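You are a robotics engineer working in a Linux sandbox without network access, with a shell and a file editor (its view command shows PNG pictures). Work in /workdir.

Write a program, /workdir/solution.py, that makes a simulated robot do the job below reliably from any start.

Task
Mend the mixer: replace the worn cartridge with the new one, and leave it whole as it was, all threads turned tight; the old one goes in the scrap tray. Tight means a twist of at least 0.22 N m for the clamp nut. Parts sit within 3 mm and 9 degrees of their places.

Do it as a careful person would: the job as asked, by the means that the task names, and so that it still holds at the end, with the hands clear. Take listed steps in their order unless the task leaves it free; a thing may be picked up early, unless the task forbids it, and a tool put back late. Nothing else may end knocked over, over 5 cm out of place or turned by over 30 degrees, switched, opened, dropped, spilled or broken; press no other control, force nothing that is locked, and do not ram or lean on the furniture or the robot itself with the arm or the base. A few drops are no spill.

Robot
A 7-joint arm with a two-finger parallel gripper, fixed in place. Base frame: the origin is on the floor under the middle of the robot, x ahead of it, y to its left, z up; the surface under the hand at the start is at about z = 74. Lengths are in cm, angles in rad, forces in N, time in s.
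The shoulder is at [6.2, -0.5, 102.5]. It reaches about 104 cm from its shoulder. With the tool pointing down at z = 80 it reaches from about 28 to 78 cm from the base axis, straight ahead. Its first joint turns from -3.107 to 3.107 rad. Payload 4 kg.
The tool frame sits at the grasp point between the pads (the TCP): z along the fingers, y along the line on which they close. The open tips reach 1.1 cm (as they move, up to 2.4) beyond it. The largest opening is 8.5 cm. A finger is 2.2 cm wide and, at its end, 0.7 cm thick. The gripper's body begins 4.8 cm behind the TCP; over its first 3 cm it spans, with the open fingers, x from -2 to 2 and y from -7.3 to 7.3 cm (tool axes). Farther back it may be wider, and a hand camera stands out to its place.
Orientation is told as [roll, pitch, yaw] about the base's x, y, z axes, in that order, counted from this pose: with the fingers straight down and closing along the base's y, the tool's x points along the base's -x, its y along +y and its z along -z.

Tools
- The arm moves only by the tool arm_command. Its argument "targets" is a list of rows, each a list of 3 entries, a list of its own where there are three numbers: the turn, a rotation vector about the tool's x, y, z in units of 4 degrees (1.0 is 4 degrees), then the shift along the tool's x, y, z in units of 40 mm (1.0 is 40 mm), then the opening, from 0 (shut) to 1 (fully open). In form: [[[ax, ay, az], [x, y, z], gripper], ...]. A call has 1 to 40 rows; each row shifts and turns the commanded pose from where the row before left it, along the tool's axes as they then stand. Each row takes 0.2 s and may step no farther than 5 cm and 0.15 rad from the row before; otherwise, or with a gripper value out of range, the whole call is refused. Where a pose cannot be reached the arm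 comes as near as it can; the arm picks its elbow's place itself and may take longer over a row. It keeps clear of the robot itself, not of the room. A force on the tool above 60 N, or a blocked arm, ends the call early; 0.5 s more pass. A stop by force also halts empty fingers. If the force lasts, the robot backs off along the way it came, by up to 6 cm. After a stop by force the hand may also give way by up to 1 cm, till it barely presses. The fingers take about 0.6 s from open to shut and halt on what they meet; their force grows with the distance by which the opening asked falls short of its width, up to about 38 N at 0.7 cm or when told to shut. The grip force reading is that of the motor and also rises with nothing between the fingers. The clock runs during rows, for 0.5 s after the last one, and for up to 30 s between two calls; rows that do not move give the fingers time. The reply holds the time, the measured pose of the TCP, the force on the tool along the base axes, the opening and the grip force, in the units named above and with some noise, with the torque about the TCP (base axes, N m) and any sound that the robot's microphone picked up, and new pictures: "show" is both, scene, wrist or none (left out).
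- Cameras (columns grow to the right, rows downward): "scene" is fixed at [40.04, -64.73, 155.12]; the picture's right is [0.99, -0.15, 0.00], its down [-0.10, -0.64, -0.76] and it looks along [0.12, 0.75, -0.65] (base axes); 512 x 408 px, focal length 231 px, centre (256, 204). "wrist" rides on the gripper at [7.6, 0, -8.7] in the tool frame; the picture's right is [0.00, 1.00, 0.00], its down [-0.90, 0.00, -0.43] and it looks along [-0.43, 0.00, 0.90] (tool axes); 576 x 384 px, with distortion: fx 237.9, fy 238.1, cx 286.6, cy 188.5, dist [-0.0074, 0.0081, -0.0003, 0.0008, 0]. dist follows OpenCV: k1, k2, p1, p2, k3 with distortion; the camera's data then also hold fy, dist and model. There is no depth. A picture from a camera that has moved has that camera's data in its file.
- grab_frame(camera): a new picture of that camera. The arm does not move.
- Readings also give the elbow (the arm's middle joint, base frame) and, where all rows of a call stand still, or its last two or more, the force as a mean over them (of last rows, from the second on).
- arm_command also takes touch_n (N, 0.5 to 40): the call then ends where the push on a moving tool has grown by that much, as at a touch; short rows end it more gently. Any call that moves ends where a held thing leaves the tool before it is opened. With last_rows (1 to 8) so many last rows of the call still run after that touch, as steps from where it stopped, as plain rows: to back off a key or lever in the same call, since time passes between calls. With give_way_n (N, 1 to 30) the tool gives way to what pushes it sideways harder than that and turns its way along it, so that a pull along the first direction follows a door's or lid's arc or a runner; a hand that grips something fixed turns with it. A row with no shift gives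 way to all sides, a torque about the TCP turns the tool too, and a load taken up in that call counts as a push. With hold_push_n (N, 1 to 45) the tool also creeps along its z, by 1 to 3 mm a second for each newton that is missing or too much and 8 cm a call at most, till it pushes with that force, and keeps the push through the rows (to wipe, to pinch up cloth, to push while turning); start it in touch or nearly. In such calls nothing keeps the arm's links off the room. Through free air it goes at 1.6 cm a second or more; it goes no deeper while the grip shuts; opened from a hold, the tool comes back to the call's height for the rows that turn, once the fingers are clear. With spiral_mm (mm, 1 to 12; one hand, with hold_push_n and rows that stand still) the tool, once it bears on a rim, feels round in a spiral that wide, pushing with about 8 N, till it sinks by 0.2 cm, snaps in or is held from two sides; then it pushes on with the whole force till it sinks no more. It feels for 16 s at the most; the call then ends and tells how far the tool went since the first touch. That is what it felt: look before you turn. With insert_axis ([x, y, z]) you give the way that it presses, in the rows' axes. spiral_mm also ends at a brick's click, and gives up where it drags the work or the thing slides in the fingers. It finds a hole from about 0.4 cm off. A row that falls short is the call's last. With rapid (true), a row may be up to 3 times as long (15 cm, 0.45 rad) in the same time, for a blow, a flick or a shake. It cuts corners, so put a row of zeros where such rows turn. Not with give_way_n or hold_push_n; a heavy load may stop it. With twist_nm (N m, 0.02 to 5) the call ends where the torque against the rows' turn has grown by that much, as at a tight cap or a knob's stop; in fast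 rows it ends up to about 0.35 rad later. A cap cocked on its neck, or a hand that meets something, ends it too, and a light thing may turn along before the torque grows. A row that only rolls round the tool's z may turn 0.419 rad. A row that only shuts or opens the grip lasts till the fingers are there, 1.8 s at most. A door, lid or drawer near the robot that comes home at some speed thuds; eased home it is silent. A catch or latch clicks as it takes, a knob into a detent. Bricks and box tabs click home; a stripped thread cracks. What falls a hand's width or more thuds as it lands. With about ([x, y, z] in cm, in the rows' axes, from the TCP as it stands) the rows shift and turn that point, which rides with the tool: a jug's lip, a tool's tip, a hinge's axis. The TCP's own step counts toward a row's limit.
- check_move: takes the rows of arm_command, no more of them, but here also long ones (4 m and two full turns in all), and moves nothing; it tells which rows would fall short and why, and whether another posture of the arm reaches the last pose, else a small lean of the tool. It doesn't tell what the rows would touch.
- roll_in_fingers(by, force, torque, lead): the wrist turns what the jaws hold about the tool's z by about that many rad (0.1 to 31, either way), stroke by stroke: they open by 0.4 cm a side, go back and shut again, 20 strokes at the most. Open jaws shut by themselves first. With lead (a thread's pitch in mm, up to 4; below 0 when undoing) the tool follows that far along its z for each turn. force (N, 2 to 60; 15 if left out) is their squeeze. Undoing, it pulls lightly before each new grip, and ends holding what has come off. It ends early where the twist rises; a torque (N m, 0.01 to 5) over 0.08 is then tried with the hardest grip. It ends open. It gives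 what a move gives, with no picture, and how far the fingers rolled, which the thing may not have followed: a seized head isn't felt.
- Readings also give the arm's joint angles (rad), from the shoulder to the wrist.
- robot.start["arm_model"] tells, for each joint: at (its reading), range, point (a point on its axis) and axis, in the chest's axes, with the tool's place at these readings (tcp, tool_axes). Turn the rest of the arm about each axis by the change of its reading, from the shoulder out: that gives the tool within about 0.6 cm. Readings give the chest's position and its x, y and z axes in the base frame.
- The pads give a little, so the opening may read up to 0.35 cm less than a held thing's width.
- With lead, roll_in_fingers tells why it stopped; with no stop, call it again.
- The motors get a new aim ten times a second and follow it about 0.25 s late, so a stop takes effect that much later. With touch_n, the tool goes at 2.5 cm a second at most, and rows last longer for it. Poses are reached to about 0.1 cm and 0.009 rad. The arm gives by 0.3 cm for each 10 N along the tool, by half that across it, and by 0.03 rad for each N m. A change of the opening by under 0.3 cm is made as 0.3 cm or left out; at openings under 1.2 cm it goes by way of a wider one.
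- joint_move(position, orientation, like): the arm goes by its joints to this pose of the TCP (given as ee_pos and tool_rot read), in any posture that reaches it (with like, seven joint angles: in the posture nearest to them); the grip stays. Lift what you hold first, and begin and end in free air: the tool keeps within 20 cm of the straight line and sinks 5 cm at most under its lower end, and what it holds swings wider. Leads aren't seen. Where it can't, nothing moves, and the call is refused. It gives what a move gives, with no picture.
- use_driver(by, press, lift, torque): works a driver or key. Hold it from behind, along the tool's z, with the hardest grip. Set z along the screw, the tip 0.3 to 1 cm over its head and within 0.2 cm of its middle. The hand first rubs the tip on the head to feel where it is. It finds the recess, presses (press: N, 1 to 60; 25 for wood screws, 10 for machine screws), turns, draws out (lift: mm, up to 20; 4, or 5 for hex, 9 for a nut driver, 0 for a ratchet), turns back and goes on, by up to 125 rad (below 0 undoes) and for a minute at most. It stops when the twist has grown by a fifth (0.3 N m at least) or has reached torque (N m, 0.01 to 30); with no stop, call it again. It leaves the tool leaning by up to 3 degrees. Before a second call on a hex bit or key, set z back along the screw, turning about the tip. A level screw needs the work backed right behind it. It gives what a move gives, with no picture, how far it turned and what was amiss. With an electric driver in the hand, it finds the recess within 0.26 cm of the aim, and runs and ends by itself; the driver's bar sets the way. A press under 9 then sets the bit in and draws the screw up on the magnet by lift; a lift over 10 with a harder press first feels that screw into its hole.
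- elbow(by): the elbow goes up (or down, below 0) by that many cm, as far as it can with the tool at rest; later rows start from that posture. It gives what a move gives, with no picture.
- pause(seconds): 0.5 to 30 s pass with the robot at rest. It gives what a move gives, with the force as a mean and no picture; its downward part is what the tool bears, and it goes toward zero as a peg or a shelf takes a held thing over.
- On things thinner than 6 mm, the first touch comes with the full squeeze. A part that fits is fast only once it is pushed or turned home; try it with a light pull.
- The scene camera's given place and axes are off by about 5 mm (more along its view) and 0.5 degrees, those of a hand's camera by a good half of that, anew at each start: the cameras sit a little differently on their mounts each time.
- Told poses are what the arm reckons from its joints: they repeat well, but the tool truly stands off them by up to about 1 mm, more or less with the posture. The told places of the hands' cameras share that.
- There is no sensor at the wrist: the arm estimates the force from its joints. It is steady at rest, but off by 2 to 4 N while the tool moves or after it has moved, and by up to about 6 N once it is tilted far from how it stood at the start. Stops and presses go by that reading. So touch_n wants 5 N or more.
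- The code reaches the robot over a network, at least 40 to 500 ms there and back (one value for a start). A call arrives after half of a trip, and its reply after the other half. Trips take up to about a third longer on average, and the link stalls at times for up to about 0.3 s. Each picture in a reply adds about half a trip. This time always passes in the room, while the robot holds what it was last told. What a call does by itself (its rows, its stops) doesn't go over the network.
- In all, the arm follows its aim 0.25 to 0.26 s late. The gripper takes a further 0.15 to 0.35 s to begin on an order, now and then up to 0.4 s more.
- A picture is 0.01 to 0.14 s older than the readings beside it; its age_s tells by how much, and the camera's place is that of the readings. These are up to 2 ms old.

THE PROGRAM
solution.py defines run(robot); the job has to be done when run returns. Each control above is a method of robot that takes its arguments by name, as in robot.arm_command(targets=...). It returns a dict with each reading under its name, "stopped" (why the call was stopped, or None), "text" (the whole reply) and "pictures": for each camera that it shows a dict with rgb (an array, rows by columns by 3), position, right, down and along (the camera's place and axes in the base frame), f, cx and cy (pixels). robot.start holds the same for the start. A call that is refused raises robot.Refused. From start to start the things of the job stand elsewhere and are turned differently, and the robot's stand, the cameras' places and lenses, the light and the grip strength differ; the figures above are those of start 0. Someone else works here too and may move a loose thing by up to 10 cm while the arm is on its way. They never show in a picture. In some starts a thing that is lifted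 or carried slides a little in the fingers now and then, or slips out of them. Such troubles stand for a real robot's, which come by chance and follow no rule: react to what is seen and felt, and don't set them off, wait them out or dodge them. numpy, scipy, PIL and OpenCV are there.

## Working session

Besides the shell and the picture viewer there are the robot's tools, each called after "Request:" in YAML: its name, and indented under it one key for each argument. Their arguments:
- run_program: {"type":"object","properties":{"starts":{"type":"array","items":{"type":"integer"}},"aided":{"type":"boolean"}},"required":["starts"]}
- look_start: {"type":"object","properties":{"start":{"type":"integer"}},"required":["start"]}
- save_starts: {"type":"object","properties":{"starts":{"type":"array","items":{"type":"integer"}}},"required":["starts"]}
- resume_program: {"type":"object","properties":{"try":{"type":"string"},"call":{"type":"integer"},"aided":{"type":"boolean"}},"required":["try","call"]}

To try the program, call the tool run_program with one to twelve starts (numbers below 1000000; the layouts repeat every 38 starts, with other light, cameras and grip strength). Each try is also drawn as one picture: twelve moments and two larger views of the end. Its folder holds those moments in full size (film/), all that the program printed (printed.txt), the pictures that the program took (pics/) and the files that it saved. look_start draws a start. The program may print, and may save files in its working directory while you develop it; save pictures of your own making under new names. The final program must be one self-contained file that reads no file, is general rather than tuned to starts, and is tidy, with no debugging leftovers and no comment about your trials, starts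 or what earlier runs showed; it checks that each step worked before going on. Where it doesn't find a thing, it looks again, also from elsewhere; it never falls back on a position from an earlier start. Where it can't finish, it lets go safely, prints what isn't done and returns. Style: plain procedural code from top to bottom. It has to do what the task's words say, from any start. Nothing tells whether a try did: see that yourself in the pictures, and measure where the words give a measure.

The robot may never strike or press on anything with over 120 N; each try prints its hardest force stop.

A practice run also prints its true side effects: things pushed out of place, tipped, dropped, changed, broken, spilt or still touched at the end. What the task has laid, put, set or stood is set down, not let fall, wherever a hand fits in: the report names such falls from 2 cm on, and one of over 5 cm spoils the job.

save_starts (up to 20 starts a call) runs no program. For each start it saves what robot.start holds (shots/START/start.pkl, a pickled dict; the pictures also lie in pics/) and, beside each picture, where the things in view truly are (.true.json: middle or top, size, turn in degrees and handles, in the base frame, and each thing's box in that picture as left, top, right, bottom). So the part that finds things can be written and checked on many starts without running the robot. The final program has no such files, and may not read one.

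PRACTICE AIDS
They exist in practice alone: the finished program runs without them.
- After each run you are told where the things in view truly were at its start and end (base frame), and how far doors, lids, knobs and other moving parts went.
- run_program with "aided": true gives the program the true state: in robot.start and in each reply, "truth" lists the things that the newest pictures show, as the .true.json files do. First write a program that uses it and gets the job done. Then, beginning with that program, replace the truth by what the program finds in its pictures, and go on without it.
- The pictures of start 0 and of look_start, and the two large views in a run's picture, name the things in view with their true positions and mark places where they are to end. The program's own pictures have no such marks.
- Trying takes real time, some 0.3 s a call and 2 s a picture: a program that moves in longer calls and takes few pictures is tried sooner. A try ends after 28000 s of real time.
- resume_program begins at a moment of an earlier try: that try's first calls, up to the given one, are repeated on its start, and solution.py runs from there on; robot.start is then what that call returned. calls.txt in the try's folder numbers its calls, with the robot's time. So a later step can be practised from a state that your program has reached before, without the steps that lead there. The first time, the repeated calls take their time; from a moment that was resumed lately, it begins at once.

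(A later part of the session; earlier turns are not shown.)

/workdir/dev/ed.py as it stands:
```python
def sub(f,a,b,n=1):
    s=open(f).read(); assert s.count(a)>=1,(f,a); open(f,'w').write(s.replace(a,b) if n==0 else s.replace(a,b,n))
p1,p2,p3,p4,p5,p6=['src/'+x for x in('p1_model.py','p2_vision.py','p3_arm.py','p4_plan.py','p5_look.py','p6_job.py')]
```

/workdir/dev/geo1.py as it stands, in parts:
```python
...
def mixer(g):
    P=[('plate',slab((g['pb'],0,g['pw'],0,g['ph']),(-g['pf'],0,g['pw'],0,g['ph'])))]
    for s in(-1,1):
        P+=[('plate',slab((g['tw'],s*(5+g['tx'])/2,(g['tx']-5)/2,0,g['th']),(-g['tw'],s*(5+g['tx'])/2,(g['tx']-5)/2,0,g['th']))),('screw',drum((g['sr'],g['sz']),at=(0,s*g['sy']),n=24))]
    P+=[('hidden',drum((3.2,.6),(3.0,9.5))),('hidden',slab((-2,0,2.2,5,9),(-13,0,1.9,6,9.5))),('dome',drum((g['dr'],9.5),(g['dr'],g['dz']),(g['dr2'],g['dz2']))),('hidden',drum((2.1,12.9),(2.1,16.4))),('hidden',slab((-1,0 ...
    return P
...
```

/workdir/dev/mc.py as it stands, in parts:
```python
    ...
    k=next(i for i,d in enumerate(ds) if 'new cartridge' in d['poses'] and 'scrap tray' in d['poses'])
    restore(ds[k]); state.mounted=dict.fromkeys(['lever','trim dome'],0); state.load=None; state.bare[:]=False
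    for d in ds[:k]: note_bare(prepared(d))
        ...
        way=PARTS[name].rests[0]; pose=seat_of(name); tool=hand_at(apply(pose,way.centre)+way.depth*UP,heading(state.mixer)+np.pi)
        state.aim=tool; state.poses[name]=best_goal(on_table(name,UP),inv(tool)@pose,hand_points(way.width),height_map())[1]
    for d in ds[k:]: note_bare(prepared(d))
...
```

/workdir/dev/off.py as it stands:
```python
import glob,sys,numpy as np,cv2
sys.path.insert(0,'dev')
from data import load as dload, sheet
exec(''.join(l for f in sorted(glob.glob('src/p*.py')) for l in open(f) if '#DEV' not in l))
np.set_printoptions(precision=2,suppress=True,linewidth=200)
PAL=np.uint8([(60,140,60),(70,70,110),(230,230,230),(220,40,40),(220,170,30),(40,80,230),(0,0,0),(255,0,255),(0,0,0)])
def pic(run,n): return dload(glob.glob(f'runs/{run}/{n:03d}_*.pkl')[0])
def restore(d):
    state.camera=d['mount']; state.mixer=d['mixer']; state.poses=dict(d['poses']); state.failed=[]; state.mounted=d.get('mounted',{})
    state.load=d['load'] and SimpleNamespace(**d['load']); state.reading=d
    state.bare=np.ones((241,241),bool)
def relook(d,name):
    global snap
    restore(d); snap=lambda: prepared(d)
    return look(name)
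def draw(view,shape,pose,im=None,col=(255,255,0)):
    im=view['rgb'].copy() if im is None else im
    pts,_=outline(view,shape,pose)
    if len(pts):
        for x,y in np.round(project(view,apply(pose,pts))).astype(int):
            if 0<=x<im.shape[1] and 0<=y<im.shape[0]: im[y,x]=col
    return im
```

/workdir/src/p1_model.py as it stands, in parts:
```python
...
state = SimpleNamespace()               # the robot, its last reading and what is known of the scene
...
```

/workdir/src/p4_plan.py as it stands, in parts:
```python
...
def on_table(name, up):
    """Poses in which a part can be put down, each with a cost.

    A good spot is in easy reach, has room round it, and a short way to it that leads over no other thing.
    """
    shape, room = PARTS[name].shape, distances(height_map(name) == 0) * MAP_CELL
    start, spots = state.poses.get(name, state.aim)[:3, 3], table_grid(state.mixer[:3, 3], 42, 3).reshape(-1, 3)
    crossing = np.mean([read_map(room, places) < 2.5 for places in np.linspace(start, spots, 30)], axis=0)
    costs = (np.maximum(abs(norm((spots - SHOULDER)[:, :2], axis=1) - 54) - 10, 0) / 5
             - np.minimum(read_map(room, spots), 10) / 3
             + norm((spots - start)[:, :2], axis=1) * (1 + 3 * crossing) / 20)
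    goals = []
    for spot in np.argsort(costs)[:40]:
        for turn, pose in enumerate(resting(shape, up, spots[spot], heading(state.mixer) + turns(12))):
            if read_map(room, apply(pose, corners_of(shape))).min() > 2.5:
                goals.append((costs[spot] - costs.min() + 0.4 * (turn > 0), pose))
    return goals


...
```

View /workdir/dev/lay.png

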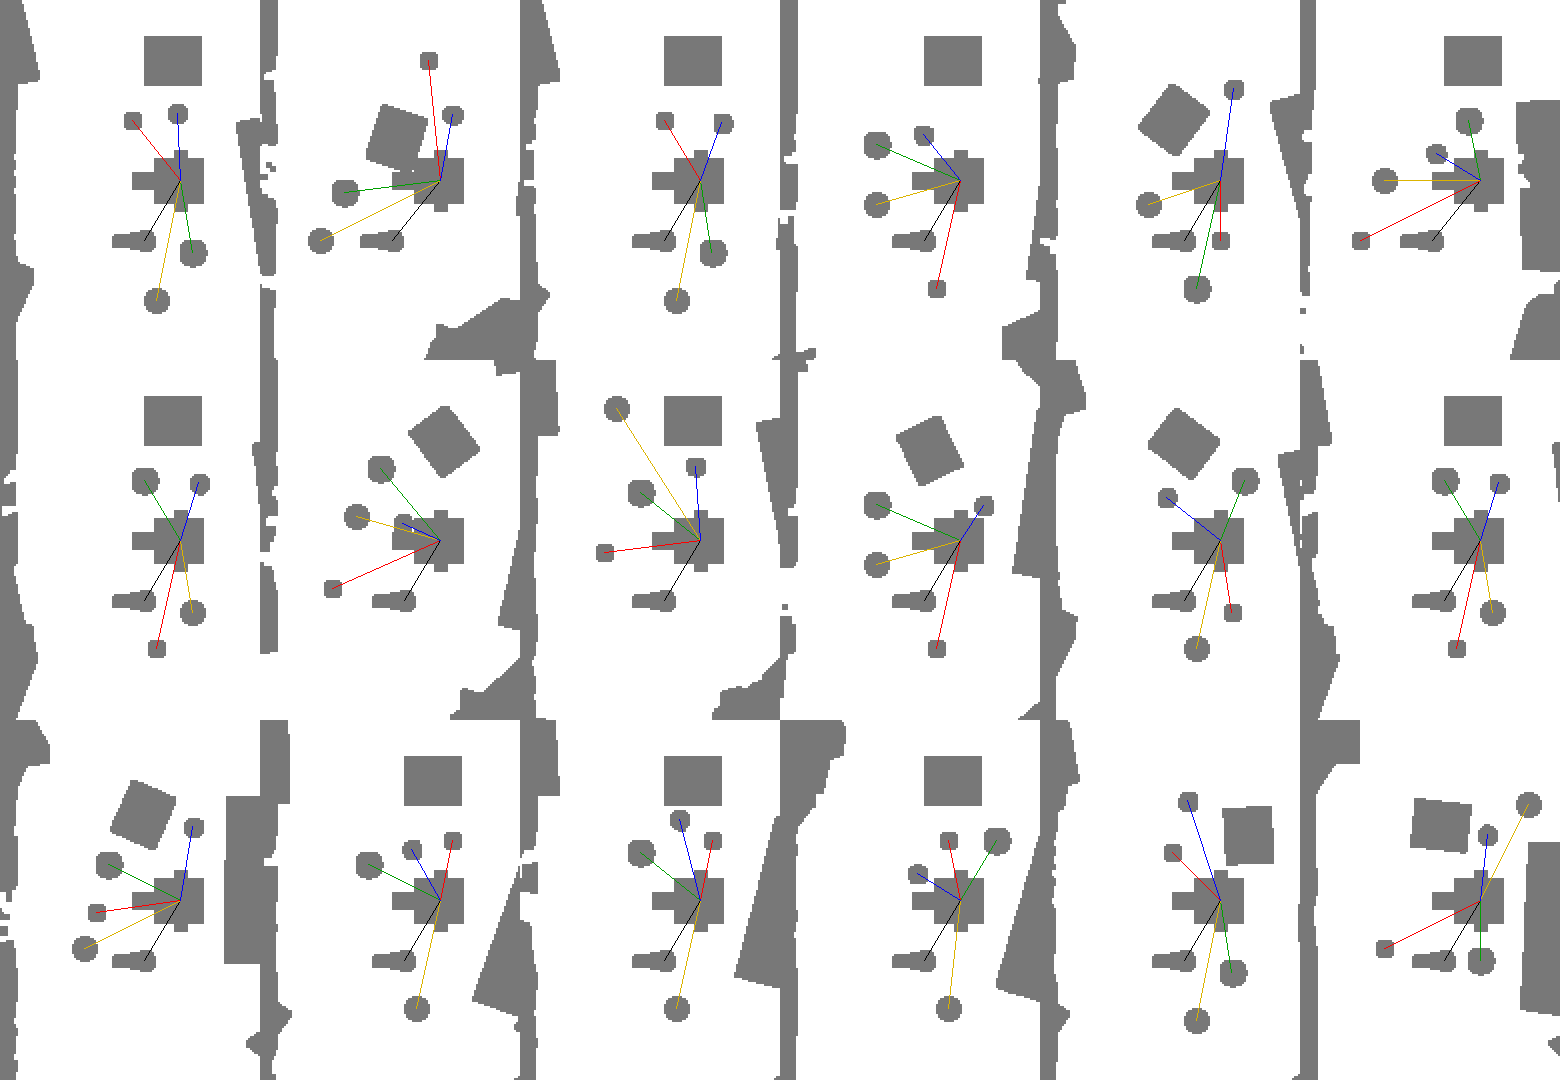

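```bash
cd /workdir && python - <<'EOF'
exec(open('dev/ed.py').read())
sub(p4,"""    A good spot is in easy reach, has room round it, and a short way to it that leads over no other thing.
""","""    A good spot is in easy reach, has room round it, and the way to it leads over no other thing.
    The upper parts of the mixer lie farther out, since they come off first and go back last.
""")
sub(p4,"""             + norm((spots - start)[:, :2], axis=1) * (1 + 3 * crossing) / 20)
""","""             + crossing * norm((spots - start)[:, :2], axis=1) / 8
             + abs(norm(spots - state.mixer[:3, 3], axis=1) - 8 * len(state.mounted)) / 20)
""")
sub('dev/lay.py',"state.mounted=dict.fromkeys(['lever','trim dome'],0)","state.mounted=dict.fromkeys(['lever','trim dome','limit ring','clamp nut','worn cartridge'],0)")
sub('dev/lay.py',"state.aim=tool; ","state.aim=tool; state.mounted.pop(name); ")
sub('dev/mc.py',"state.mounted=dict.fromkeys(['lever','trim dome'],0)","state.mounted=dict.fromkeys(['lever','trim dome','limit ring','clamp nut','worn cartridge'],0)")
sub('dev/mc.py',"state.aim=tool; ","state.aim=tool; state.mounted.pop(name); ")
EOF
python dev/lay.py 1 $(ls -d runs/040_* runs/039_start50{22,24,25,28,31,38} | sed 's/runs.//' | paste -sd,) | cut -c1-200
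```

```text
039_start5022 {'scrap tr': [-2, -30], 'new cart': [-1, -17], 'lever': [-15, 30], 'trim dom': [0, 24], 'limit ri': [-12, 15], 'clamp nu': [-12, -15]}
039_start5024 {'scrap tr': [-11, -11], 'new cart': [3, -16], 'lever': [-27, 15], 'trim dom': [-15, 18], 'limit ri': [-24, 3], 'clamp nu': [-3, -30]}
039_start5025 {'scrap tr': [-2, -30], 'new cart': [6, -14], 'lever': [-15, 30], 'trim dom': [0, 24], 'limit ri': [-12, 15], 'clamp nu': [-12, -15]}
039_start5028 {'scrap tr': [-2, -30], 'new cart': [-9, -11], 'lever': [-15, 30], 'trim dom': [-9, 18], 'limit ri': [-21, 9], 'clamp nu': [-21, -9]}
039_start5031 {'scrap tr': [-12, -15], 'new cart': [3, -23], 'lever': [-15, 30], 'trim dom': [-9, 18], 'limit ri': [-18, 9], 'clamp nu': [0, 15]}
039_start5038 {'scrap tr': [-2, -30], 'new cart': [-11, -7], 'lever': [-21, -30], 'trim dom': [-15, 18], 'limit ri': [-3, -15], 'clamp nu': [-21, 6]}
040_start37 {'scrap tr': [-2, -30], 'new cart': [5, -14], 'lever': [-15, 30], 'trim dom': [-9, 18], 'limit ri': [-12, -15], 'clamp nu': [-18, 9]}
040_start5042 {'scrap tr': [1, -25], 'new cart': [-9, -4], 'lever': [-18, -27], 'trim dom': [-12, 21], 'limit ri': [-21, 9], 'clamp nu': [-12, -15]}
040_start6000 {'scrap tr': [-2, -30], 'new cart': [-1, -18], 'lever': [-15, 27], 'trim dom': [-21, -12], 'limit ri': [-9, 15], 'clamp nu': [-21, 9]}
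040_start6001 {'scrap tr': [-8, -23], 'new cart': [6, -9], 'lever': [-15, 30], 'trim dom': [-9, 18], 'limit ri': [-21, 9], 'clamp nu': [-21, -9]}
040_start6002 {'scrap tr': [-9, -24], 'new cart': [-13, -11], 'lever': [-15, 30], 'trim dom': [-3, 24], 'limit ri': [-15, 12], 'clamp nu': [6, -15]}
040_start6003 {'scrap tr': [-2, -30], 'new cart': [5, -14], 'lever': [-15, 30], 'trim dom': [-9, 18], 'limit ri': [-12, -15], 'clamp nu': [-18, 9]}
040_start6004 {'scrap tr': [-9, -22], 'new cart': [3, -18], 'lever': [-15, 30], 'trim dom': [-9, 18], 'limit ri': [-21, 9], 'clamp nu': [-18, -9]}
040_start6005 {'scrap tr': [-2, -30], 'new cart': [-7, -13], 'lever': [-15, 30], 'trim dom': [-9, 18], 'limit ri': [-21, 9], 'clamp nu': [-18, -9]}
040_start6006 {'scrap tr': [-2, -30], 'new cart': [-5, -20], 'lever': [-15, 30], 'trim dom': [-9, 18], 'limit ri': [-15, -12], 'clamp nu': [-21, 9]}
040_start6007 {'scrap tr': [-2, -30], 'new cart': [-11, -7], 'lever': [-15, 30], 'trim dom': [-3, 24], 'limit ri': [9, -15], 'clamp nu': [-15, 12]}
040_start6008 {'scrap tr': [7, -16], 'new cart': [-8, -25], 'lever': [-15, 30], 'trim dom': [0, 24], 'limit ri': [-12, 15], 'clamp nu': [-12, -12]}
040_start6009 {'scrap tr': [-10, -19], 'new cart': [2, -16], 'lever': [-15, 27], 'trim dom': [-21, 12], 'limit ri': [-6, 18], 'clamp nu': [12, -24]}
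```

View /workdir/dev/lay.png

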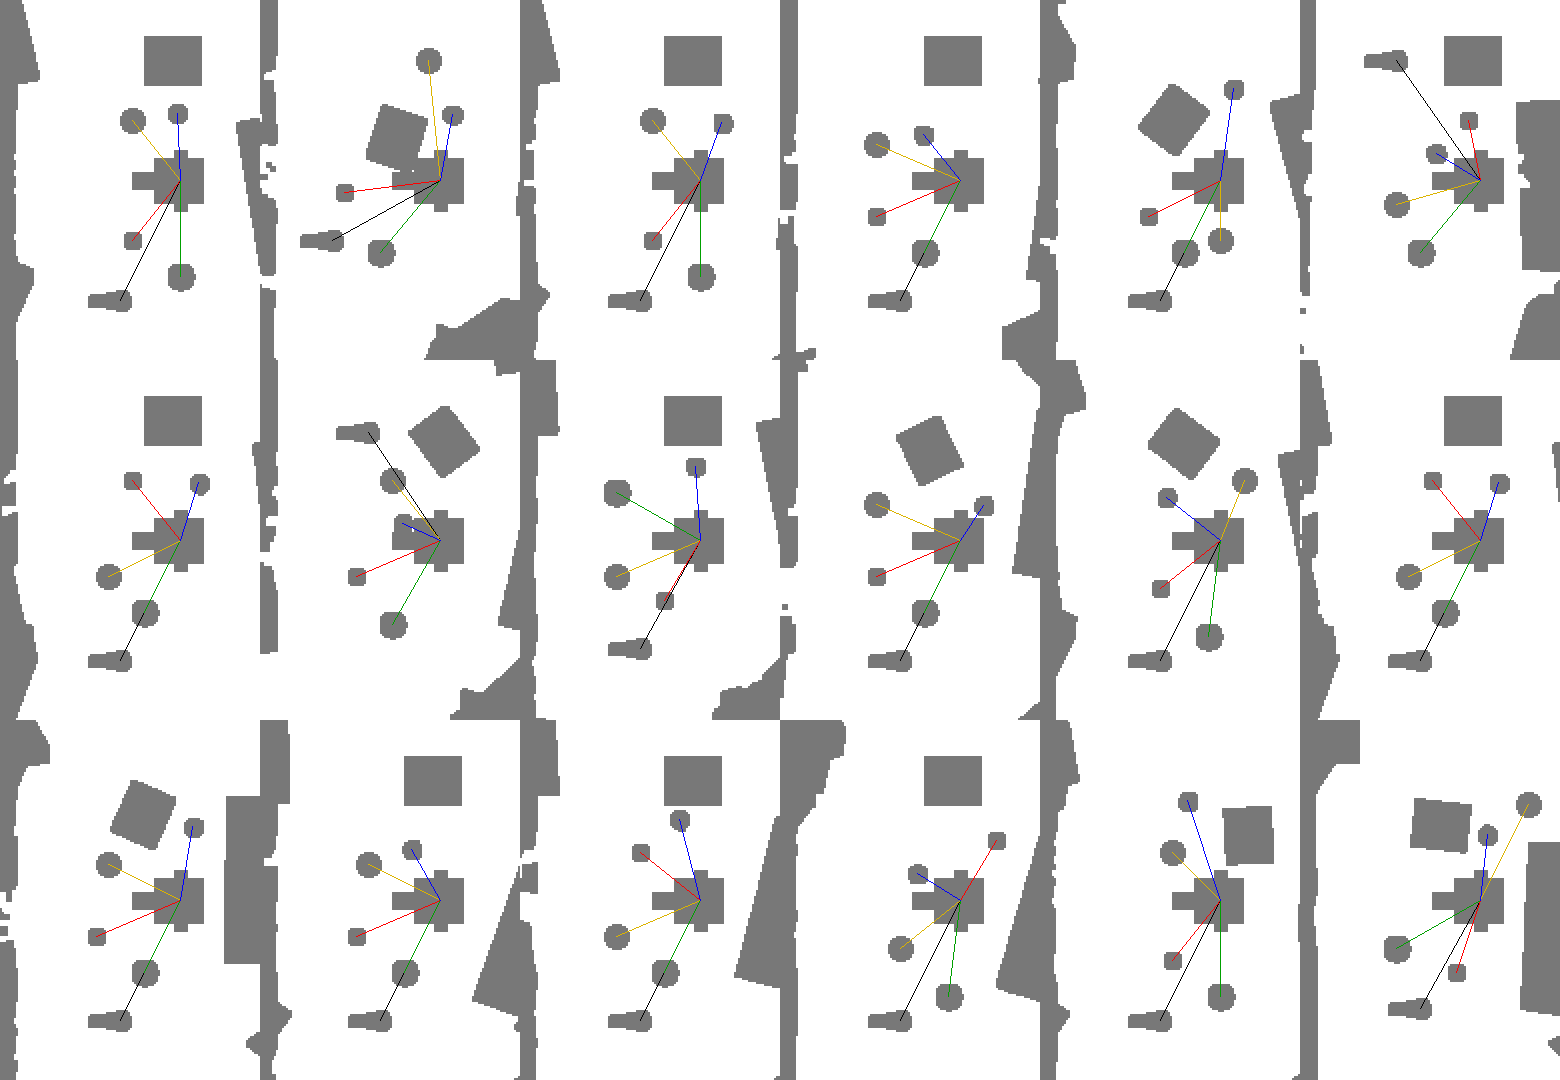

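```bash
cd /workdir && ls && ls src dev && diff -ru dev/src_041 src | head -200
```

```text
build.py
dev
pics
runs
shots
solution.py
src
start0
dev:
L
a1.py
arm1.py
cls.py
d1.py
d2.py
data.py
e1.py
e10.py
e2.py
e3.py
e4.py
e5.py
e6.py
e7.py
e8.py
e9.py
ed.py
falls.py
felt.py
geo1.py
geo2.py
geo3.py
hooks.py
ident.py
lay.png
lay.py
lever.py
lever_report.py
lib.py
m1.py
mc.py
mc2.py
merits.py
mounts.pkl
off.py
plan1.py
plan2.py
round_parts.png
solution_final_034.py
src_019
src_024
src_028
src_029
src_031
src_032
src_034
src_041
t1.py
t2.py
tile.py
v0.py
v1.py
x_drop.py
x_near.py
x_slip.py
x_under.py

src:
p1_model.py
p2_vision.py
p3_arm.py
p4_plan.py
p5_look.py
p6_job.py
diff -ru dev/src_041/p1_model.py src/p1_model.py
--- dev/src_041/p1_model.py	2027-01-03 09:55:09.027747878 +0000
+++ src/p1_model.py	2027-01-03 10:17:32.013610729 +0000
@@ -14,6 +14,7 @@
 
 TABLE = 74.0                            # height of the table top
 TRAVEL = 19.5                           # tool height over the table at which it and its load clear the mixer
+LOW = 7.0                               # tool height for carrying a part across bare table
 SHOULDER = np.array([6.2, 0.0, 102.5])
 UPPER_ARM, FOREARM, HAND = 42.1, 31.4, 31.0
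 DRAW_BACK = 4.0                         # how far the hand draws back from what it has put down
diff -ru dev/src_041/p3_arm.py src/p3_arm.py
--- dev/src_041/p3_arm.py	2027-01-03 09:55:09.027809928 +0000
+++ src/p3_arm.py	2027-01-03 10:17:32.017871639 +0000
@@ -73,8 +73,8 @@
     return command([np.eye(4)] * rows, state.aim, **options)
 
 
-def aloft(tool):
-    return shifted(tool, max(0, TABLE + TRAVEL - tool[2, 3]) * UP)
+def aloft(tool, height=TRAVEL):
+    return shifted(tool, max(0, TABLE + height - tool[2, 3]) * UP)
 
 
 def drawn_back(tool, by=DRAW_BACK):
@@ -102,21 +102,21 @@
     return tool
 
 
-def upright(tool):
-    """A pose at travel height over this one, with the hand hanging straight down."""
-    return within_reach(hand_at(aloft(tool)[:3, 3], coordinates(tool)[3]))
+def upright(tool, height):
+    """A pose at a height over this one, with the hand hanging straight down."""
+    return within_reach(hand_at(aloft(tool, height)[:3, 3], coordinates(tool)[3]))
 
 
-def travel(tool, opening=None):
-    """Rises to travel height, and goes over a pose at that height. On the way the hand hangs straight down."""
-    if state.aim[2, 3] < TABLE + TRAVEL - 0.3:
-        move(aloft(state.aim), step=2)
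+def travel(tool, opening=None, height=TRAVEL):
+    """Rises to a height, and goes over a pose at that height. On the way the hand hangs straight down."""
+    if state.aim[2, 3] < TABLE + height - 0.3:
+        move(aloft(state.aim, height), step=2)
     if opening is not None:
         state.opening = opening
     for end in (state.aim, tool):
         if lean_of(end) > 0.35:
-            move(upright(end))
-    move(aloft(tool))
+            move(upright(end, height))
+    move(aloft(tool, height))
 
 
 def height_over(tool):
diff -ru dev/src_041/p4_plan.py src/p4_plan.py
--- dev/src_041/p4_plan.py	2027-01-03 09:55:09.027826458 +0000
+++ src/p4_plan.py	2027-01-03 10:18:37.882578533 +0000
@@ -95,12 +95,31 @@
             yield tool, pose if way.then is None else spun
 
 
+def carrying_height(tool):
+    """How high the load is carried to a pose: low, if it comes from the table and the way is clear."""
+    if state.aim[2, 3] > TABLE + LOW - 1:
+        return TRAVEL
+    load, heights = state.load, cv2.dilate(height_map(), np.ones((7, 7)))
+    points = np.vstack([hand_points(load.width), apply(load.held, corners_of(PARTS[load.name].shape))])
+    stations = [aloft(state.aim, LOW), upright(state.aim, LOW), upright(tool, LOW), aloft(tool, LOW)]
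+    path = np.vstack([np.linspace(coordinates(a), coordinates(b), 30) for a, b in zip(stations, stations[1:])])
+    clear = all(clearance(hand_at(point[:3], *point[3:]), points, heights) > 1.5 for point in path)
+    return LOW if clear else TRAVEL
+
+
 def on_table(name, up):
-    """Poses in which a part can be put down with room round it, each with a cost."""
+    """Poses in which a part can be put down, each with a cost.
+
+    A good spot is in easy reach, has room round it, and the way to it leads over no other thing.
+    The upper parts of the mixer lie farther out, since they come off first and go back last.
+    """
     shape, room = PARTS[name].shape, distances(height_map(name) == 0) * MAP_CELL
-    spots = table_grid(state.mixer[:3, 3], 42, 3).reshape(-1, 3)
-    costs = norm(spots - state.mixer[:3, 3], axis=1) / 20 - np.minimum(read_map(room, spots), 10) / 3 \
-        + np.maximum(abs(norm((spots - SHOULDER)[:, :2], axis=1) - 54) - 10, 0) / 5
+    start, spots = state.poses.get(name, state.aim)[:3, 3], table_grid(state.mixer[:3, 3], 42, 3).reshape(-1, 3)
+    crossing = np.mean([read_map(room, places) < 2.5 for places in np.linspace(start, spots, 30)], axis=0)
+    costs = (np.maximum(abs(norm((spots - SHOULDER)[:, :2], axis=1) - 54) - 10, 0) / 5
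+             - np.minimum(read_map(room, spots), 10) / 3
+             + crossing * norm((spots - start)[:, :2], axis=1) / 8
+             + abs(norm(spots - state.mixer[:3, 3], axis=1) - 8 * len(state.mounted)) / 20)
     goals = []
     for spot in np.argsort(costs)[:40]:
         for turn, pose in enumerate(resting(shape, up, spots[spot], heading(state.mixer) + turns(12))):
diff -ru dev/src_041/p6_job.py src/p6_job.py
--- dev/src_041/p6_job.py	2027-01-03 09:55:09.028227438 +0000
+++ src/p6_job.py	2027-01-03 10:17:32.021951009 +0000
@@ -23,7 +23,9 @@
     footprint = np.zeros(state.bare.shape, np.uint8)
     fill(footprint, cells(apply(goal, corners_of(shape))), 1)
     near = distances(footprint == 0) * MAP_CELL < 2.5
-    travel(upright(tool))
+    height = carrying_height(tool)
+    log('   carrying height', load.name, height)  #DEV
+    travel(upright(tool, height), height=height)
     if tray_margin(goal[:3, 3]) > 0:
         before = state.poses['scrap tray']
         _, now = match(look('scrap tray'), TRAY, [before], 12)
@@ -32,7 +34,7 @@
     elif np.sum(near & ~np.isin(map_colours(look('')), (GREEN, UNSEEN))) * MAP_CELL ** 2 > 4:
         state.bare[near] = False
         raise Setback(f'something lies where the {load.name} was to go')
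-    move(aloft(tool))
+    move(aloft(tool, height))
     log_load('over goal')  #DEV
     high = lower(tool, beyond=0.8)
     log('   put down', load.name, round(high, 2))  #DEV
```

```bash
cd /workdir && cat build.py && cat dev/x_slip.py && cat dev/hooks.py | head -150
```

```text
import sys,glob
src=''.join(open(f).read() for f in sorted(glob.glob('src/p*.py')))
if sys.argv[1]=='final':
    src=''.join(l for l in src.splitlines(True) if not l.rstrip().endswith('#DEV'))
else:
    src+='\n\n'+open('dev/hooks.py').read()+''.join('\n'+open(f).read() for f in sys.argv[2:])
open('solution.py','w').write(src); compile(src,'solution.py','exec'); print(len(src.splitlines()),'lines')
# experiment: the hand lets go at random points of its carries
_command=command
def command(steps, aim, **options):
    if not hasattr(DEV,'rng'):
        DEV.rng=np.random.default_rng(int(abs(state.robot.start['ee_pos'][1])*100)+SEED); DEV.drops={}; DEV.loads=False
    load=state.load
    length=sum(norm(s[:3,3]) for s in steps)
    if load and DEV.drops.get(load.name,0)<2 and len(steps)>1 and DEV.rng.random()<length/170:
        DEV.drops[load.name]=DEV.drops.get(load.name,0)+1
        k=DEV.rng.integers(1,len(steps))
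        rows=[[list(np.degrees(turn_of(s))/4),list(s[:3,3]/4),(0 if i<k else min(load.width+1.2,8.5))/8.5] for i,s in enumerate(steps[:k+2] if aim[2,3]>state.aim[2,3]-1 else steps[:k]+[np.eye(4)]*2)]
        note(state.robot.arm_command(targets=rows,**options))
        note(state.robot.pause(seconds=3))
        state.opening=min(load.width+1.2,8.5)
        log('DROP',load.name,np.round(np.array(state.reading['ee_pos'])-state.mixer[:3,3],1),'w',state.reading['width'])
        state.load=None
        raise Setback(f'the {load.name} was let go (test)')
    return _command(steps, aim, **options)
SEED=1
# ---- development hooks
import pickle
np.set_printoptions(precision=2,suppress=True,linewidth=200)
DEV=SimpleNamespace(n=0,true={},fresh={},save=True,loads=False)
TN={'lever':'mixer lever'}
def log(*a):
    with open('log.txt','a') as f: print(*a,file=f)
def _caller():
    import sys
    f=sys._getframe(2); names=[]
    while f and len(names)<3:
        if f.f_code.co_name not in('note','command','move','log_reply','snap','stay','<listcomp>','look'): names.append(f.f_code.co_name)
        f=f.f_back
    return '<'.join(names[:2])
def log_reply(r):
    extra=[l[:110] for l in r['text'].split('\n') if not l.startswith(('joints allow','stopped','mean f')) and l.split(':')[0] not in ('time_s','ee_pos','tool_rot','wrist_force','wrist_torque','width','grasp_force','joint angles','elbow','chest position','chest axes')]
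    log('      .',_caller(),'t',r['time_s'],'p',r['ee_pos'],r['tool_rot'],'F',r['wrist_force'],'w',r['width'],'j',np.round(r['joint angles'],1),(r['stopped'] or '')[:70],extra or '')
    for t in r.get('truth') or []:
        if 'centre' in t or 'tray' in t['name']: DEV.true[t['name']]=t
def _grab(robot):
    if hasattr(DEV,'grab'): return
    DEV.grab=robot.grab_frame
def log_view(view,tag=None):
    r=DEV.last
    d={k:v for k,v in r['pictures']['wrist'].items()}; d['truth']=r.get('truth')
    for k in ('ee_pos','tool_rot','width','time_s'): d[k]=state.reading[k]
    d['mount']=state.camera; d['mixer']=getattr(state,'mixer',None); d['poses']=dict(state.poses); d['mounted']=dict(state.mounted)
    d['load']=state.load and dict(vars(state.load))
    DEV.n+=1; tag=tag or _caller().replace('<','-')
    DEV.fresh={t['name']:t for t in r.get('truth') or [] if 'centre' in t or 'tray' in t['name']}; DEV.true.update(DEV.fresh)
    log('      . picture',DEV.n,tag)
    if DEV.save:
        d['png']=cv2.imencode('.png',d.pop('rgb')[...,::-1])[1]
        pickle.dump(d,open(f"{DEV.n:03d}_{tag}.pkl",'wb'))
def versus(name,pose):
    t=DEV.fresh.get(TN.get(name,name))
    if not t: return ''
    c=corners_of(PARTS[name].shape); mid=apply(pose,(c.min(0)+c.max(0))/2)
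    return f"err {mid-(t.get('centre') or t['top'])} yaw err {np.degrees(wrap(heading(pose)-np.radians(t['yaw']+90))):.1f} true tilt {t.get('tilt')}"
def log_sight(name,s):
    log('SIGHT',name,'merit %.2f'%s.merit,'up',s.way.up,s.pose[:2,3],versus(name,s.pose))
def log_mixer(share):
    t=DEV.true.get('worn cartridge') or DEV.true.get('trim dome'); e=''
    if t:
        a=np.radians(t['yaw']+90); e=state.mixer[:2,3]-(np.array(t['centre'])-('worn' in t['name'])*0.15*level(a))[:2],round(np.degrees(wrap(heading(state.mixer)-a)),1)
    log('MIXER share %.2f'%share,state.mixer[:2,3],'err',e,'mount',np.degrees(turn_of(state.camera)),state.camera[:3,3])
def log_load(tag):
    if not (DEV.loads and state.robot.start.get('truth') and state.load): return
    DEV.last=state.robot.grab_frame(camera='wrist'); log_view(None,'load_'+tag.replace(' ',''))
    log('LOAD',tag,state.load.name,versus(state.load.name,measured()@state.load.held))
def log_plan(name,tool,pose,goal):
    log('PLAN',name,coordinates(tool),'->',coordinates(goal@inv(pose)@tool))
def snap():
    DEV.last=state.robot.grab_frame(camera='wrist')
    view=prepared(DEV.last['pictures']['wrist']); log_view(view)
    return view
```

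```bash
cd /workdir && cat src/p1_model.py src/p2_vision.py
```

```text
"""Mend the mixer: strip it, scrap the worn cartridge, fit the new one and build it up again.

Lengths are in cm and angles in rad. A pose is a 4 x 4 matrix in the base frame. A part's own frame has
its origin in the middle of its foot, z up its axis and x toward the back of the mixer, away from the spout.
"""
from itertools import product
from operator import attrgetter, itemgetter
from types import SimpleNamespace

import cv2
import numpy as np
from numpy.linalg import inv, norm
from scipy.spatial.transform import Rotation

TABLE = 74.0                            # height of the table top
TRAVEL = 19.5                           # tool height over the table at which it and its load clear the mixer
LOW = 7.0                               # tool height for carrying a part across bare table
SHOULDER = np.array([6.2, 0.0, 102.5])
UPPER_ARM, FOREARM, HAND = 42.1, 31.4, 31.0
DRAW_BACK = 4.0                         # how far the hand draws back from what it has put down
HEADROOM = 4.0                          # free height under the spout
UP = np.array([0.0, 0.0, 1.0])
NUT_PITCH_MM, NUT_TORQUE = 2, 0.35
MAP_HALF, MAP_CELL = 60, 0.5            # the map of the table round the mixer
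ON_TABLE = (1e-4, 1e-4, 0.1, 0.5, 0.5, 1e-3)    # how far the turn and place of a thing on the table may be off

GREEN, SLATE, PALE, RED, BRASS, BLUE, HOLE, OTHER, UNSEEN = range(9)
# log(red / green) and log(blue / green) of each colour, once the table's green is scaled to grey
HUES = [(GREEN, 0, 0), (SLATE, 0.07, 0.2), (PALE, 0.15, 0.04), (PALE, 0.28, -0.22),
        (RED, 0.7, 0.05), (BRASS, 0.36, -0.8), (BLUE, -0.15, 0.5)]

state = SimpleNamespace()               # the robot, its last reading and what is known of the scene


# ---------------------------------------------------------------- geometry

def rigid(turn=(0, 0, 0), shift=(0, 0, 0)):
    pose = np.eye(4)
    pose[:3, :3] = Rotation.from_rotvec(turn).as_matrix()
    pose[:3, 3] = shift
    return pose


def apply(pose, points):
    return np.asarray(points) @ pose[:3, :3].T + pose[:3, 3]


def shifted(pose, shift):
    pose = pose.copy()
    pose[:3, 3] += shift
    return pose


def unit(vector):
    return np.asarray(vector) / norm(vector)


def level(angle):
    return np.array([np.cos(angle), np.sin(angle), 0])


def heading(pose):
    return np.arctan2(pose[1, 0], pose[0, 0])


def bearing(place):
    return np.arctan2(place[1] - SHOULDER[1], place[0] - SHOULDER[0])


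def reach_of(place):
    return norm((place - SHOULDER)[:2])


def lean_of(tool):
    return np.arccos(min(-tool[2, 2], 1))


def wrap(angle):
    return (angle + np.pi) % (2 * np.pi) - np.pi


def turns(count):
    return np.arange(count) * 2 * np.pi / count


def drum(*profile, y=0.0):
    """Corners of a round body, from pairs of radius and height."""
    a = turns(48)
    return np.vstack([np.column_stack([r * np.cos(a), y + r * np.sin(a), z + 0 * a]) for r, z in profile])


def slab(*sections, y=0.0):
    """Corners of a body along x, from sections of x, half width, bottom and top."""
    return np.array([(x, y + side * half, z) for x, half, *heights in sections
                     for side in (-1, 1) for z in heights])


def raised(shape, height):
    return [(colour, corners + height * UP) for colour, corners in shape]


def corners_of(shape):
    return np.vstack([corners for _, corners in shape])


def resting(shape, up, place, headings):
    """Poses of a shape that lies at a place with its own direction `up` upward, one for each heading."""
    pose = rigid(Rotation.align_vectors([UP], [unit(up)])[0].as_rotvec())
    pose[2, 3] = -apply(pose, corners_of(shape))[:, 2].min()
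    return [rigid(angle * UP, place) @ pose for angle in headings]


# ---------------------------------------------------------------- the things of the job
# A shape is a list of convex pieces, each with its colour.

def cartridge(colour):
    return [(colour, drum((1.75, 0), (1.75, 3.75))), (PALE, drum((1.15, 3.75), (1.15, 5.3))),
            (PALE, slab((0.48, 0.48, 5.3, 7.75), (-0.48, 0.48, 5.3, 7.75))),
            (PALE, slab((1.7, 0.34, 3.2, 3.75), (2.05, 0.34, 3.2, 3.75)))]


LEVER = [(PALE, drum((1.95, 0), (1.95, 2.5), (1.7, 2.75))),
         (PALE, slab((-1.6, 1.35, 2.15, 2.65), (-7.1, 1.05, 2.95, 3.4), (-7.38, 0.75, 2.95, 3.4))),
         (HOLE, slab((0.52, 0.52, -0.01), (-0.52, 0.52, -0.01)))]
DOME = [(PALE, drum((2.74, 0), (2.74, 2.3), (2.6, 3.1), (1.8, 3.27))), (HOLE, drum((1.28, 3.28)))]
RING = [(RED, drum((1.7, 0), (1.7, 0.95))), (HOLE, drum((1.2, 0.96)))]
NUT = [(BRASS, drum((2.35, 0), (2.35, 1.65))), (HOLE, drum((1.2, 1.66)))]
TRAY_FLOOR, PLATE_TOP = 0.4, 0.8
TRAY = [(RED, slab((5.3, 6.3, 0, TRAY_FLOOR), (-5.3, 6.3, 0, TRAY_FLOOR)))]
TRAY += [(RED, slab((5.4 * side, 6.4, 0, 3), (5.1 * side, 6.4, 0, 3))) for side in (-1, 1)]
TRAY += [(RED, slab((5.4, 0.15, 0, 3), (-5.4, 0.15, 0, 3), y=y)) for y in (-6.25, 6.25)]
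PLATE = [(SLATE, slab((5, 5.04, 0, PLATE_TOP), (-6.04, 5.04, 0, PLATE_TOP)))]
PLATE += [(SLATE, slab((1.14, 1.12, 0, 0.37), (-1.14, 1.12, 0, 0.37), y=y)) for y in (-6.1, 6.1)]
PLATE += [(PALE, drum((0.46, 0.6), y=y)) for y in (-6.24, 6.24)]
SPOUT = slab((-2, 1.8, 4.2, 6.8), (-11.7, 1.5, 4.4, 7.6))
BODY = [(OTHER, drum((3.2, 0.8), (2.8, 9.5), (2.2, 10.7))), (OTHER, SPOUT)]
MIXER = PLATE + BODY + [(OTHER, corners) for _, corners in raised(DOME[:1], 9.5) + raised(LEVER[:2], 12.85)]
OPENED_MIXER = PLATE + BODY + [(BRASS, drum((2.32, 11.3))), (RED, drum((1.7, 11.3), (1.7, 12.3))),
                               (PALE, drum((1.2, 12.31))), raised(cartridge(PALE), 7.0)[2]]


def rest(up, across, centre, depth, width, then=None, spins=1, spares=()):
    """A way in which a part lies, and how it is gripped then; all in the part's frame.

    The fingers close along `across` on `centre`, which is `depth` beyond the TCP and `width` wide. The grip
    fits `spins` ways round the part's axis. `then` is turned upward next, on the way to standing upright.
    `spares` are rougher grips, which serve only to move the part aside.
    """
    return SimpleNamespace(up=unit(up), across=unit(across), centre=np.array(centre, float), depth=depth,
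                           width=width, then=then, spins=spins, spares=spares)


def round_rests(height, depth, width):
    middle = (0, 0, height)
    return [rest(UP, (0, 1, 0), middle, depth, width, spins=12),
            rest((1, 0, 0), (0, 1, 0), middle, depth, width, then=(0.4, 0, 0.92)),
            rest(-UP, (0, 1, 0), middle, depth, width, then=(1, 0, 0), spins=12)]


STEM_ANY_WAY = rest(UP, (0, 1, 0), (0, 0, 6.55), 1.3, 1.24, spins=12)       # by its faces or by its corners
CARTRIDGE_RESTS = [rest(UP, (0, 1, 0), (0, 0, 6.55), 1.3, 1.0, spins=4, spares=[STEM_ANY_WAY]),
                   rest((1, 0, 0), (0, 1, 0), (0, 0, 1.9), 1.4, 3.5, then=UP)]
LEVER_RESTS = [rest(UP, (0, 1, 0), (0, 0, 1.4), 1.4, 4.0),
               rest((0.45, 0, 0.89), (0, 1, 0), (0, 0, 1.7), 1.4, 4.0, then=UP),
               rest((-0.08, 0, -1), (1, 0, 0), (0, 0, 0.8), 1.85, 4.0, then=(0, 1, 0))]
LEVER_RESTS += [rest((0.13, side, 0), (0.14, 0, 1), (-4.2, 0, 2.8), 1.3, 0.6, then=(-0.12, 0.45 * side, 0.89))
                for side in (-1, 1)]


def loose(shape, rests, seat=0.0, entry=0.0, top=0.0, straddle=0.0, push=8):
    """A loose thing. The first of its rests is the upright one.

    In the mixer its foot is at the height `seat`, and it starts to bear `entry` above that. It is pressed home
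    with `push` N on its `top`, by the fingertips held `straddle` apart.
    """
    return SimpleNamespace(shape=shape, rests=rests, seat=seat, entry=entry, top=top, straddle=straddle, push=push)


PARTS = {
    'lever': loose(LEVER, LEVER_RESTS, seat=12.85, top=2.8),
    'trim dome': loose(DOME, round_rests(1.5, 1.1, 5.5), seat=9.5, entry=0.1, top=3.27, straddle=2.8, push=40),
    'limit ring': loose(RING, round_rests(0.55, 2.0, 3.4)[:2], seat=11.3, top=0.95, straddle=2.7),
    'clamp nut': loose(NUT, round_rests(0.85, 1.65, 4.75), seat=9.6, entry=0.6, top=1.65, straddle=3.0),
    'worn cartridge': loose(cartridge(PALE), CARTRIDGE_RESTS, seat=7.0, top=7.75),
    'new cartridge': loose(cartridge(BLUE), CARTRIDGE_RESTS, seat=7.0, entry=2.7, top=7.75, push=30),
    'scrap tray': loose(TRAY, [rest(UP, (0, 1, 0), (0, 0, 0), 0, 0)]),
}


# ---------------------------------------------------------------- pictures

def prepared(picture, fingers=True):
    """A picture with its camera's pose, a colour class for each pixel and tones for finding edges."""
    rgb = picture['rgb'].astype(np.float32)
    smooth = cv2.GaussianBlur(rgb, (0, 0), 0.7)
    red, green, blue = np.moveaxis(smooth, 2, 0)
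    greenish = (green > 1.02 * red) & (green > 1.08 * blue) & (green > 50)
    table = np.median(smooth[greenish], axis=0) if greenish.any() else np.float32([100, 100, 100])
    light = np.log(smooth / table + 0.04)
    redness, blueness = light[..., 0] - light[..., 1], light[..., 2] - light[..., 1]
    nearest = np.argmin([1.7 * (redness - r) ** 2 + (blueness - b) ** 2 for _, r, b in HUES], axis=0)
    colours = np.uint8([hue[0] for hue in HUES])[nearest]
    colours[(colours == SLATE) & (light[..., 1] > 0)] = PALE
    colours[(colours == PALE) & (cv2.dilate(np.uint8(colours == RED), np.ones((5, 5))) > 0)] = GREEN    # blurred edges
    if fingers:
        colours[228:] = UNSEEN          # they fill the lower part of the hand camera's view
    pose = np.eye(4)
    pose[:3] = np.column_stack([picture[key] for key in ('right', 'down', 'along', 'position')])
    tones = rgb * (130 / table[1]) @ np.float32([[0.35, 1.5, 0], [0.45, -1.5, -1], [0.2, 0, 1]])
    return dict(picture, pose=pose, colours=colours, tones=tones, hidden=np.zeros_like(colours))


def eye_of(view):
    return (view['pose'] @ state.camera)[:3, 3]


def in_front(view, points):
    return apply(inv(view['pose']), points)[:, 2].min() > 1


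def project(view, points):
    """Pixels of points in the base frame."""
    seen = apply(inv(view['pose'] @ state.camera), points)
    x, y = np.moveaxis(seen[..., :2] / np.maximum(seen[..., 2:], 0.01), -1, 0)
    k1, k2, p1, p2, k3 = view.get('dist', np.zeros(5))
    r2 = np.minimum(x * x + y * y, 4)
    swell = 1 + r2 * (k1 + r2 * (k2 + r2 * k3))
    x, y = (x * swell + 2 * p1 * x * y + p2 * (r2 + 2 * x * x),
            y * swell + 2 * p2 * x * y + p1 * (r2 + 2 * y * y))
    return np.stack([view['f'] * x + view['cx'], view.get('fy', view['f']) * y + view['cy']], axis=-1)


def sample(image, pixels, outside=0, how=cv2.INTER_NEAREST):
    pixels = np.clip(pixels, -9, 9999).astype(np.float32)
    return cv2.remap(image, pixels, None, how, borderValue=outside)


def table_grid(centre, half, cell):
    steps = np.arange(-round(half / cell), round(half / cell) + 1) * cell
    x, y = np.meshgrid(centre[0] + steps, centre[1] + steps)
    return np.dstack([x, y, TABLE + 0 * x])


def fill(image, pixels, value):
    """Fills the convex hull of some pixels and gives the hull's corners by their numbers."""
    hull = cv2.convexHull(pixels.astype(np.float32), returnPoints=False)[:, 0]
    cv2.fillConvexPoly(image, np.round(np.clip(pixels[hull], -9999, 9999) * 16).astype(np.int32), value, shift=4)
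    return hull


def far_to_near(shape, pose, eye):
    """The pieces in the order of painting. A round hole shows from both ends of the part."""
    eye = apply(inv(pose), eye)
    end_on = abs(unit(eye)[2]) > 0.85
    return sorted(shape, key=lambda piece: 0 if end_on and piece[0] == HOLE and len(piece[1]) > 4
                  else -norm(piece[1].mean(axis=0) - eye))


def match(view, shape, poses, radius, cell=0.2):
    """Slides each pose over the table, up to `radius`, and gives (score, pose) where the colours agree best."""
    eye, corners = eye_of(view), corners_of(shape)

    def shadow(points):
        return (eye + (points - eye) * (eye[2] - TABLE) / (eye[2] - points[:, 2:]))[:, :2]

    shadows = shadow(np.vstack([apply(pose, corners) for pose in poses]))
    centre = (shadows.min(axis=0) + shadows.max(axis=0)) / 2
    half, reach = round((abs(shadows - centre).max() + 1.5) / cell), round(radius / cell)
    seen = sample(view['colours'], project(view, table_grid(centre, (half + reach) * cell, cell)), UNSEEN)
    best = -1, poses[0]
    for pose in poses:
        pieces = far_to_near(shape, pose, eye)
        label = np.zeros((2 * half + 1, 2 * half + 1), np.uint8)
        for number, (_, points) in enumerate(pieces, 1):
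            fill(label, (shadow(apply(pose, points)) - centre) / cell + half, number)
        gap = cv2.distanceTransform(np.uint8(label == 0), cv2.DIST_L2, 3) * cell
        areas = [(GREEN, (gap > 0.2) & (gap < 1.2))]
        areas += [(colour, label == number) for number, (colour, _) in enumerate(pieces, 1) if colour < HOLE]
        stamps = {}
        for colour, area in areas:
            stamps[colour] = stamps.get(colour, 0) + np.float32(area / np.sqrt(max(area.sum(), 1)))
        scores = np.prod([cv2.matchTemplate(np.float32(seen == colour), stamp, cv2.TM_CCORR) / max(stamp.sum(), 1e-6)
                          for colour, stamp in stamps.items()], axis=0)
        _, score, _, spot = cv2.minMaxLoc(cv2.GaussianBlur(scores, (0, 0), 0.7))
        if score > best[0]:
            nearer = (eye[2] - apply(pose, corners)[:, 2].mean()) / (eye[2] - TABLE)
            best = score, shifted(pose, [*(np.subtract(spot, reach) * cell * nearer), 0])
    return best


def outline(view, shape, pose):
    """Points on the edges that a shape shows in a view (in its own frame), and their normals in the picture."""
    pieces = far_to_near(shape, pose, eye_of(view))
    label = np.zeros(view['colours'].shape, np.uint8)
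    found = []
    for number, (_, corners) in enumerate(pieces, 1):
        pixels = project(view, apply(pose, corners))
        hull = fill(label, pixels, number)
        hull = np.append(hull, hull[0])
        length = np.append(0, np.cumsum(norm(np.diff(pixels[hull], axis=0), axis=1)))
        along = np.arange(0, min(length[-1], 1500), 1.5)
        points = np.column_stack([np.interp(along, length, values) for values in corners[hull].T])
        side = np.diff(pixels[hull], axis=0)[np.searchsorted(length, along, 'right') - 1]
        found.append((points, side[:, ::-1] * [1, -1] / norm(side, axis=1, keepdims=True), number + 0 * along))
    points, normals, own = (np.concatenate(values) for values in zip(*found))
    own, pixels = own.astype(int), project(view, apply(pose, points))
    inside, outside = (sample(label, (pixels + step * normals)[None], 255)[0] for step in (-1.5, 1.5))
    colours = np.full(256, GREEN)
    colours[1:len(pieces) + 1] = [colour for colour, _ in pieces]
    shown = (inside == own) & (outside < own) & (colours[outside] != colours[own]) & (colours[own] != OTHER)
    shown &= sample(view['hidden'], pixels[None])[0] == 0
    return points[shown], normals[shown]


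def edge_slopes(view, pixels, normals):
    """How sharply the picture changes across edge points."""
    ahead, behind = (sample(view['tones'], pixels + step * normals[:, None], 0, cv2.INTER_CUBIC) for step in (1, -1))
    return norm(ahead - behind, axis=2)


def nearest_edges(view, pixels, normals, reach, slide):
    """For points of an outline, the nearest edge in the picture and a weight for its clearness.

    With `slide`, the outline as a whole is first slid by up to so many pixels to where it fits best.
    """
    if slide:
        shifts = np.mgrid[-slide:slide + 1, -slide:slide + 1].reshape(2, -1).T
        fits = np.minimum(edge_slopes(view, pixels[:, None] + shifts, normals), 50).sum(axis=0)
        pixels = pixels + shifts[fits.argmax()]
    steps = np.arange(-reach - 0.25, reach + 0.3, 0.25)
    slopes = edge_slopes(view, pixels[:, None] + normals[:, None] * steps[:, None], normals)
    before, here, after, steps = slopes[:, :-2], slopes[:, 1:-1], slopes[:, 2:], steps[1:-1]
    merit = np.where((here >= before) & (here > after), np.sqrt(here) * np.exp(-0.5 * (steps / reach) ** 2), 0)
    peak = np.arange(len(pixels)), merit.argmax(axis=1)
    bend = np.maximum(2 * here[peak] - before[peak] - after[peak], 1e-3)
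    offsets = steps[peak[1]] + np.clip(0.125 * (after[peak] - before[peak]) / bend, -0.2, 0.2)
    return pixels + offsets[:, None] * normals, np.clip((here[peak] - 4) / 20, 0, 1) * (merit[peak] > 0)


def fit(views, shape, pose, spread, slide=0, calibrate=False):
    """Moves a shape till its outline lies on the edges in the views; gives the share that does, and the pose.

    `spread` is how far the pose may be off: turns about and shifts along the base's x, y and z.
    With `calibrate`, the camera's error on its mount is fitted too and kept.
    """
    spread, camera = np.append(spread, [0.004] * 3 + [0.3] * 3 if calibrate else []), state.camera

    def posed(guess):
        change = guess * spread
        if calibrate:
            state.camera = camera @ rigid(change[6:9], change[9:])
        return rigid(change[:3], pose[:3, 3] + change[3:6]) @ shifted(pose, -pose[:3, 3])

    def misses(guess):
        moved = posed(guess)
        return np.concatenate([((project(view, apply(moved, points)) - edges) * normals).sum(axis=1)
                               for view, points, normals, edges, _ in found])

    guess = np.zeros(len(spread))
    for reach in (3.5, 2.5, 2, 1.5, 1.5):
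        moved, found = posed(guess), []
        for view in views:
            points, normals = outline(view, shape, moved)
            if len(points):
                pixels = project(view, apply(moved, points))
                found.append((view, points, normals, *nearest_edges(view, pixels, normals, reach, slide)))
        if not found:
            return 0, pose
        miss, clearness = misses(guess), np.concatenate([entry[-1] for entry in found])
        slopes = np.column_stack([misses(guess + 1e-3 * step) - miss for step in np.eye(len(guess))]) / 1e-3
        step, weights, slide = 0 * guess, clearness / 4, 0
        for _ in range(8):
            step = -np.linalg.solve(slopes.T @ (slopes * weights[:, None]) + np.eye(len(guess)),
                                    slopes.T @ (weights * miss) + guess)
            weights = clearness / 4 / (1 + ((miss + slopes @ step) / (0.35 * reach)) ** 2) ** 2
        guess = guess + step
    return np.mean(clearness * (abs(misses(guess)) < 1)), posed(guess)
```

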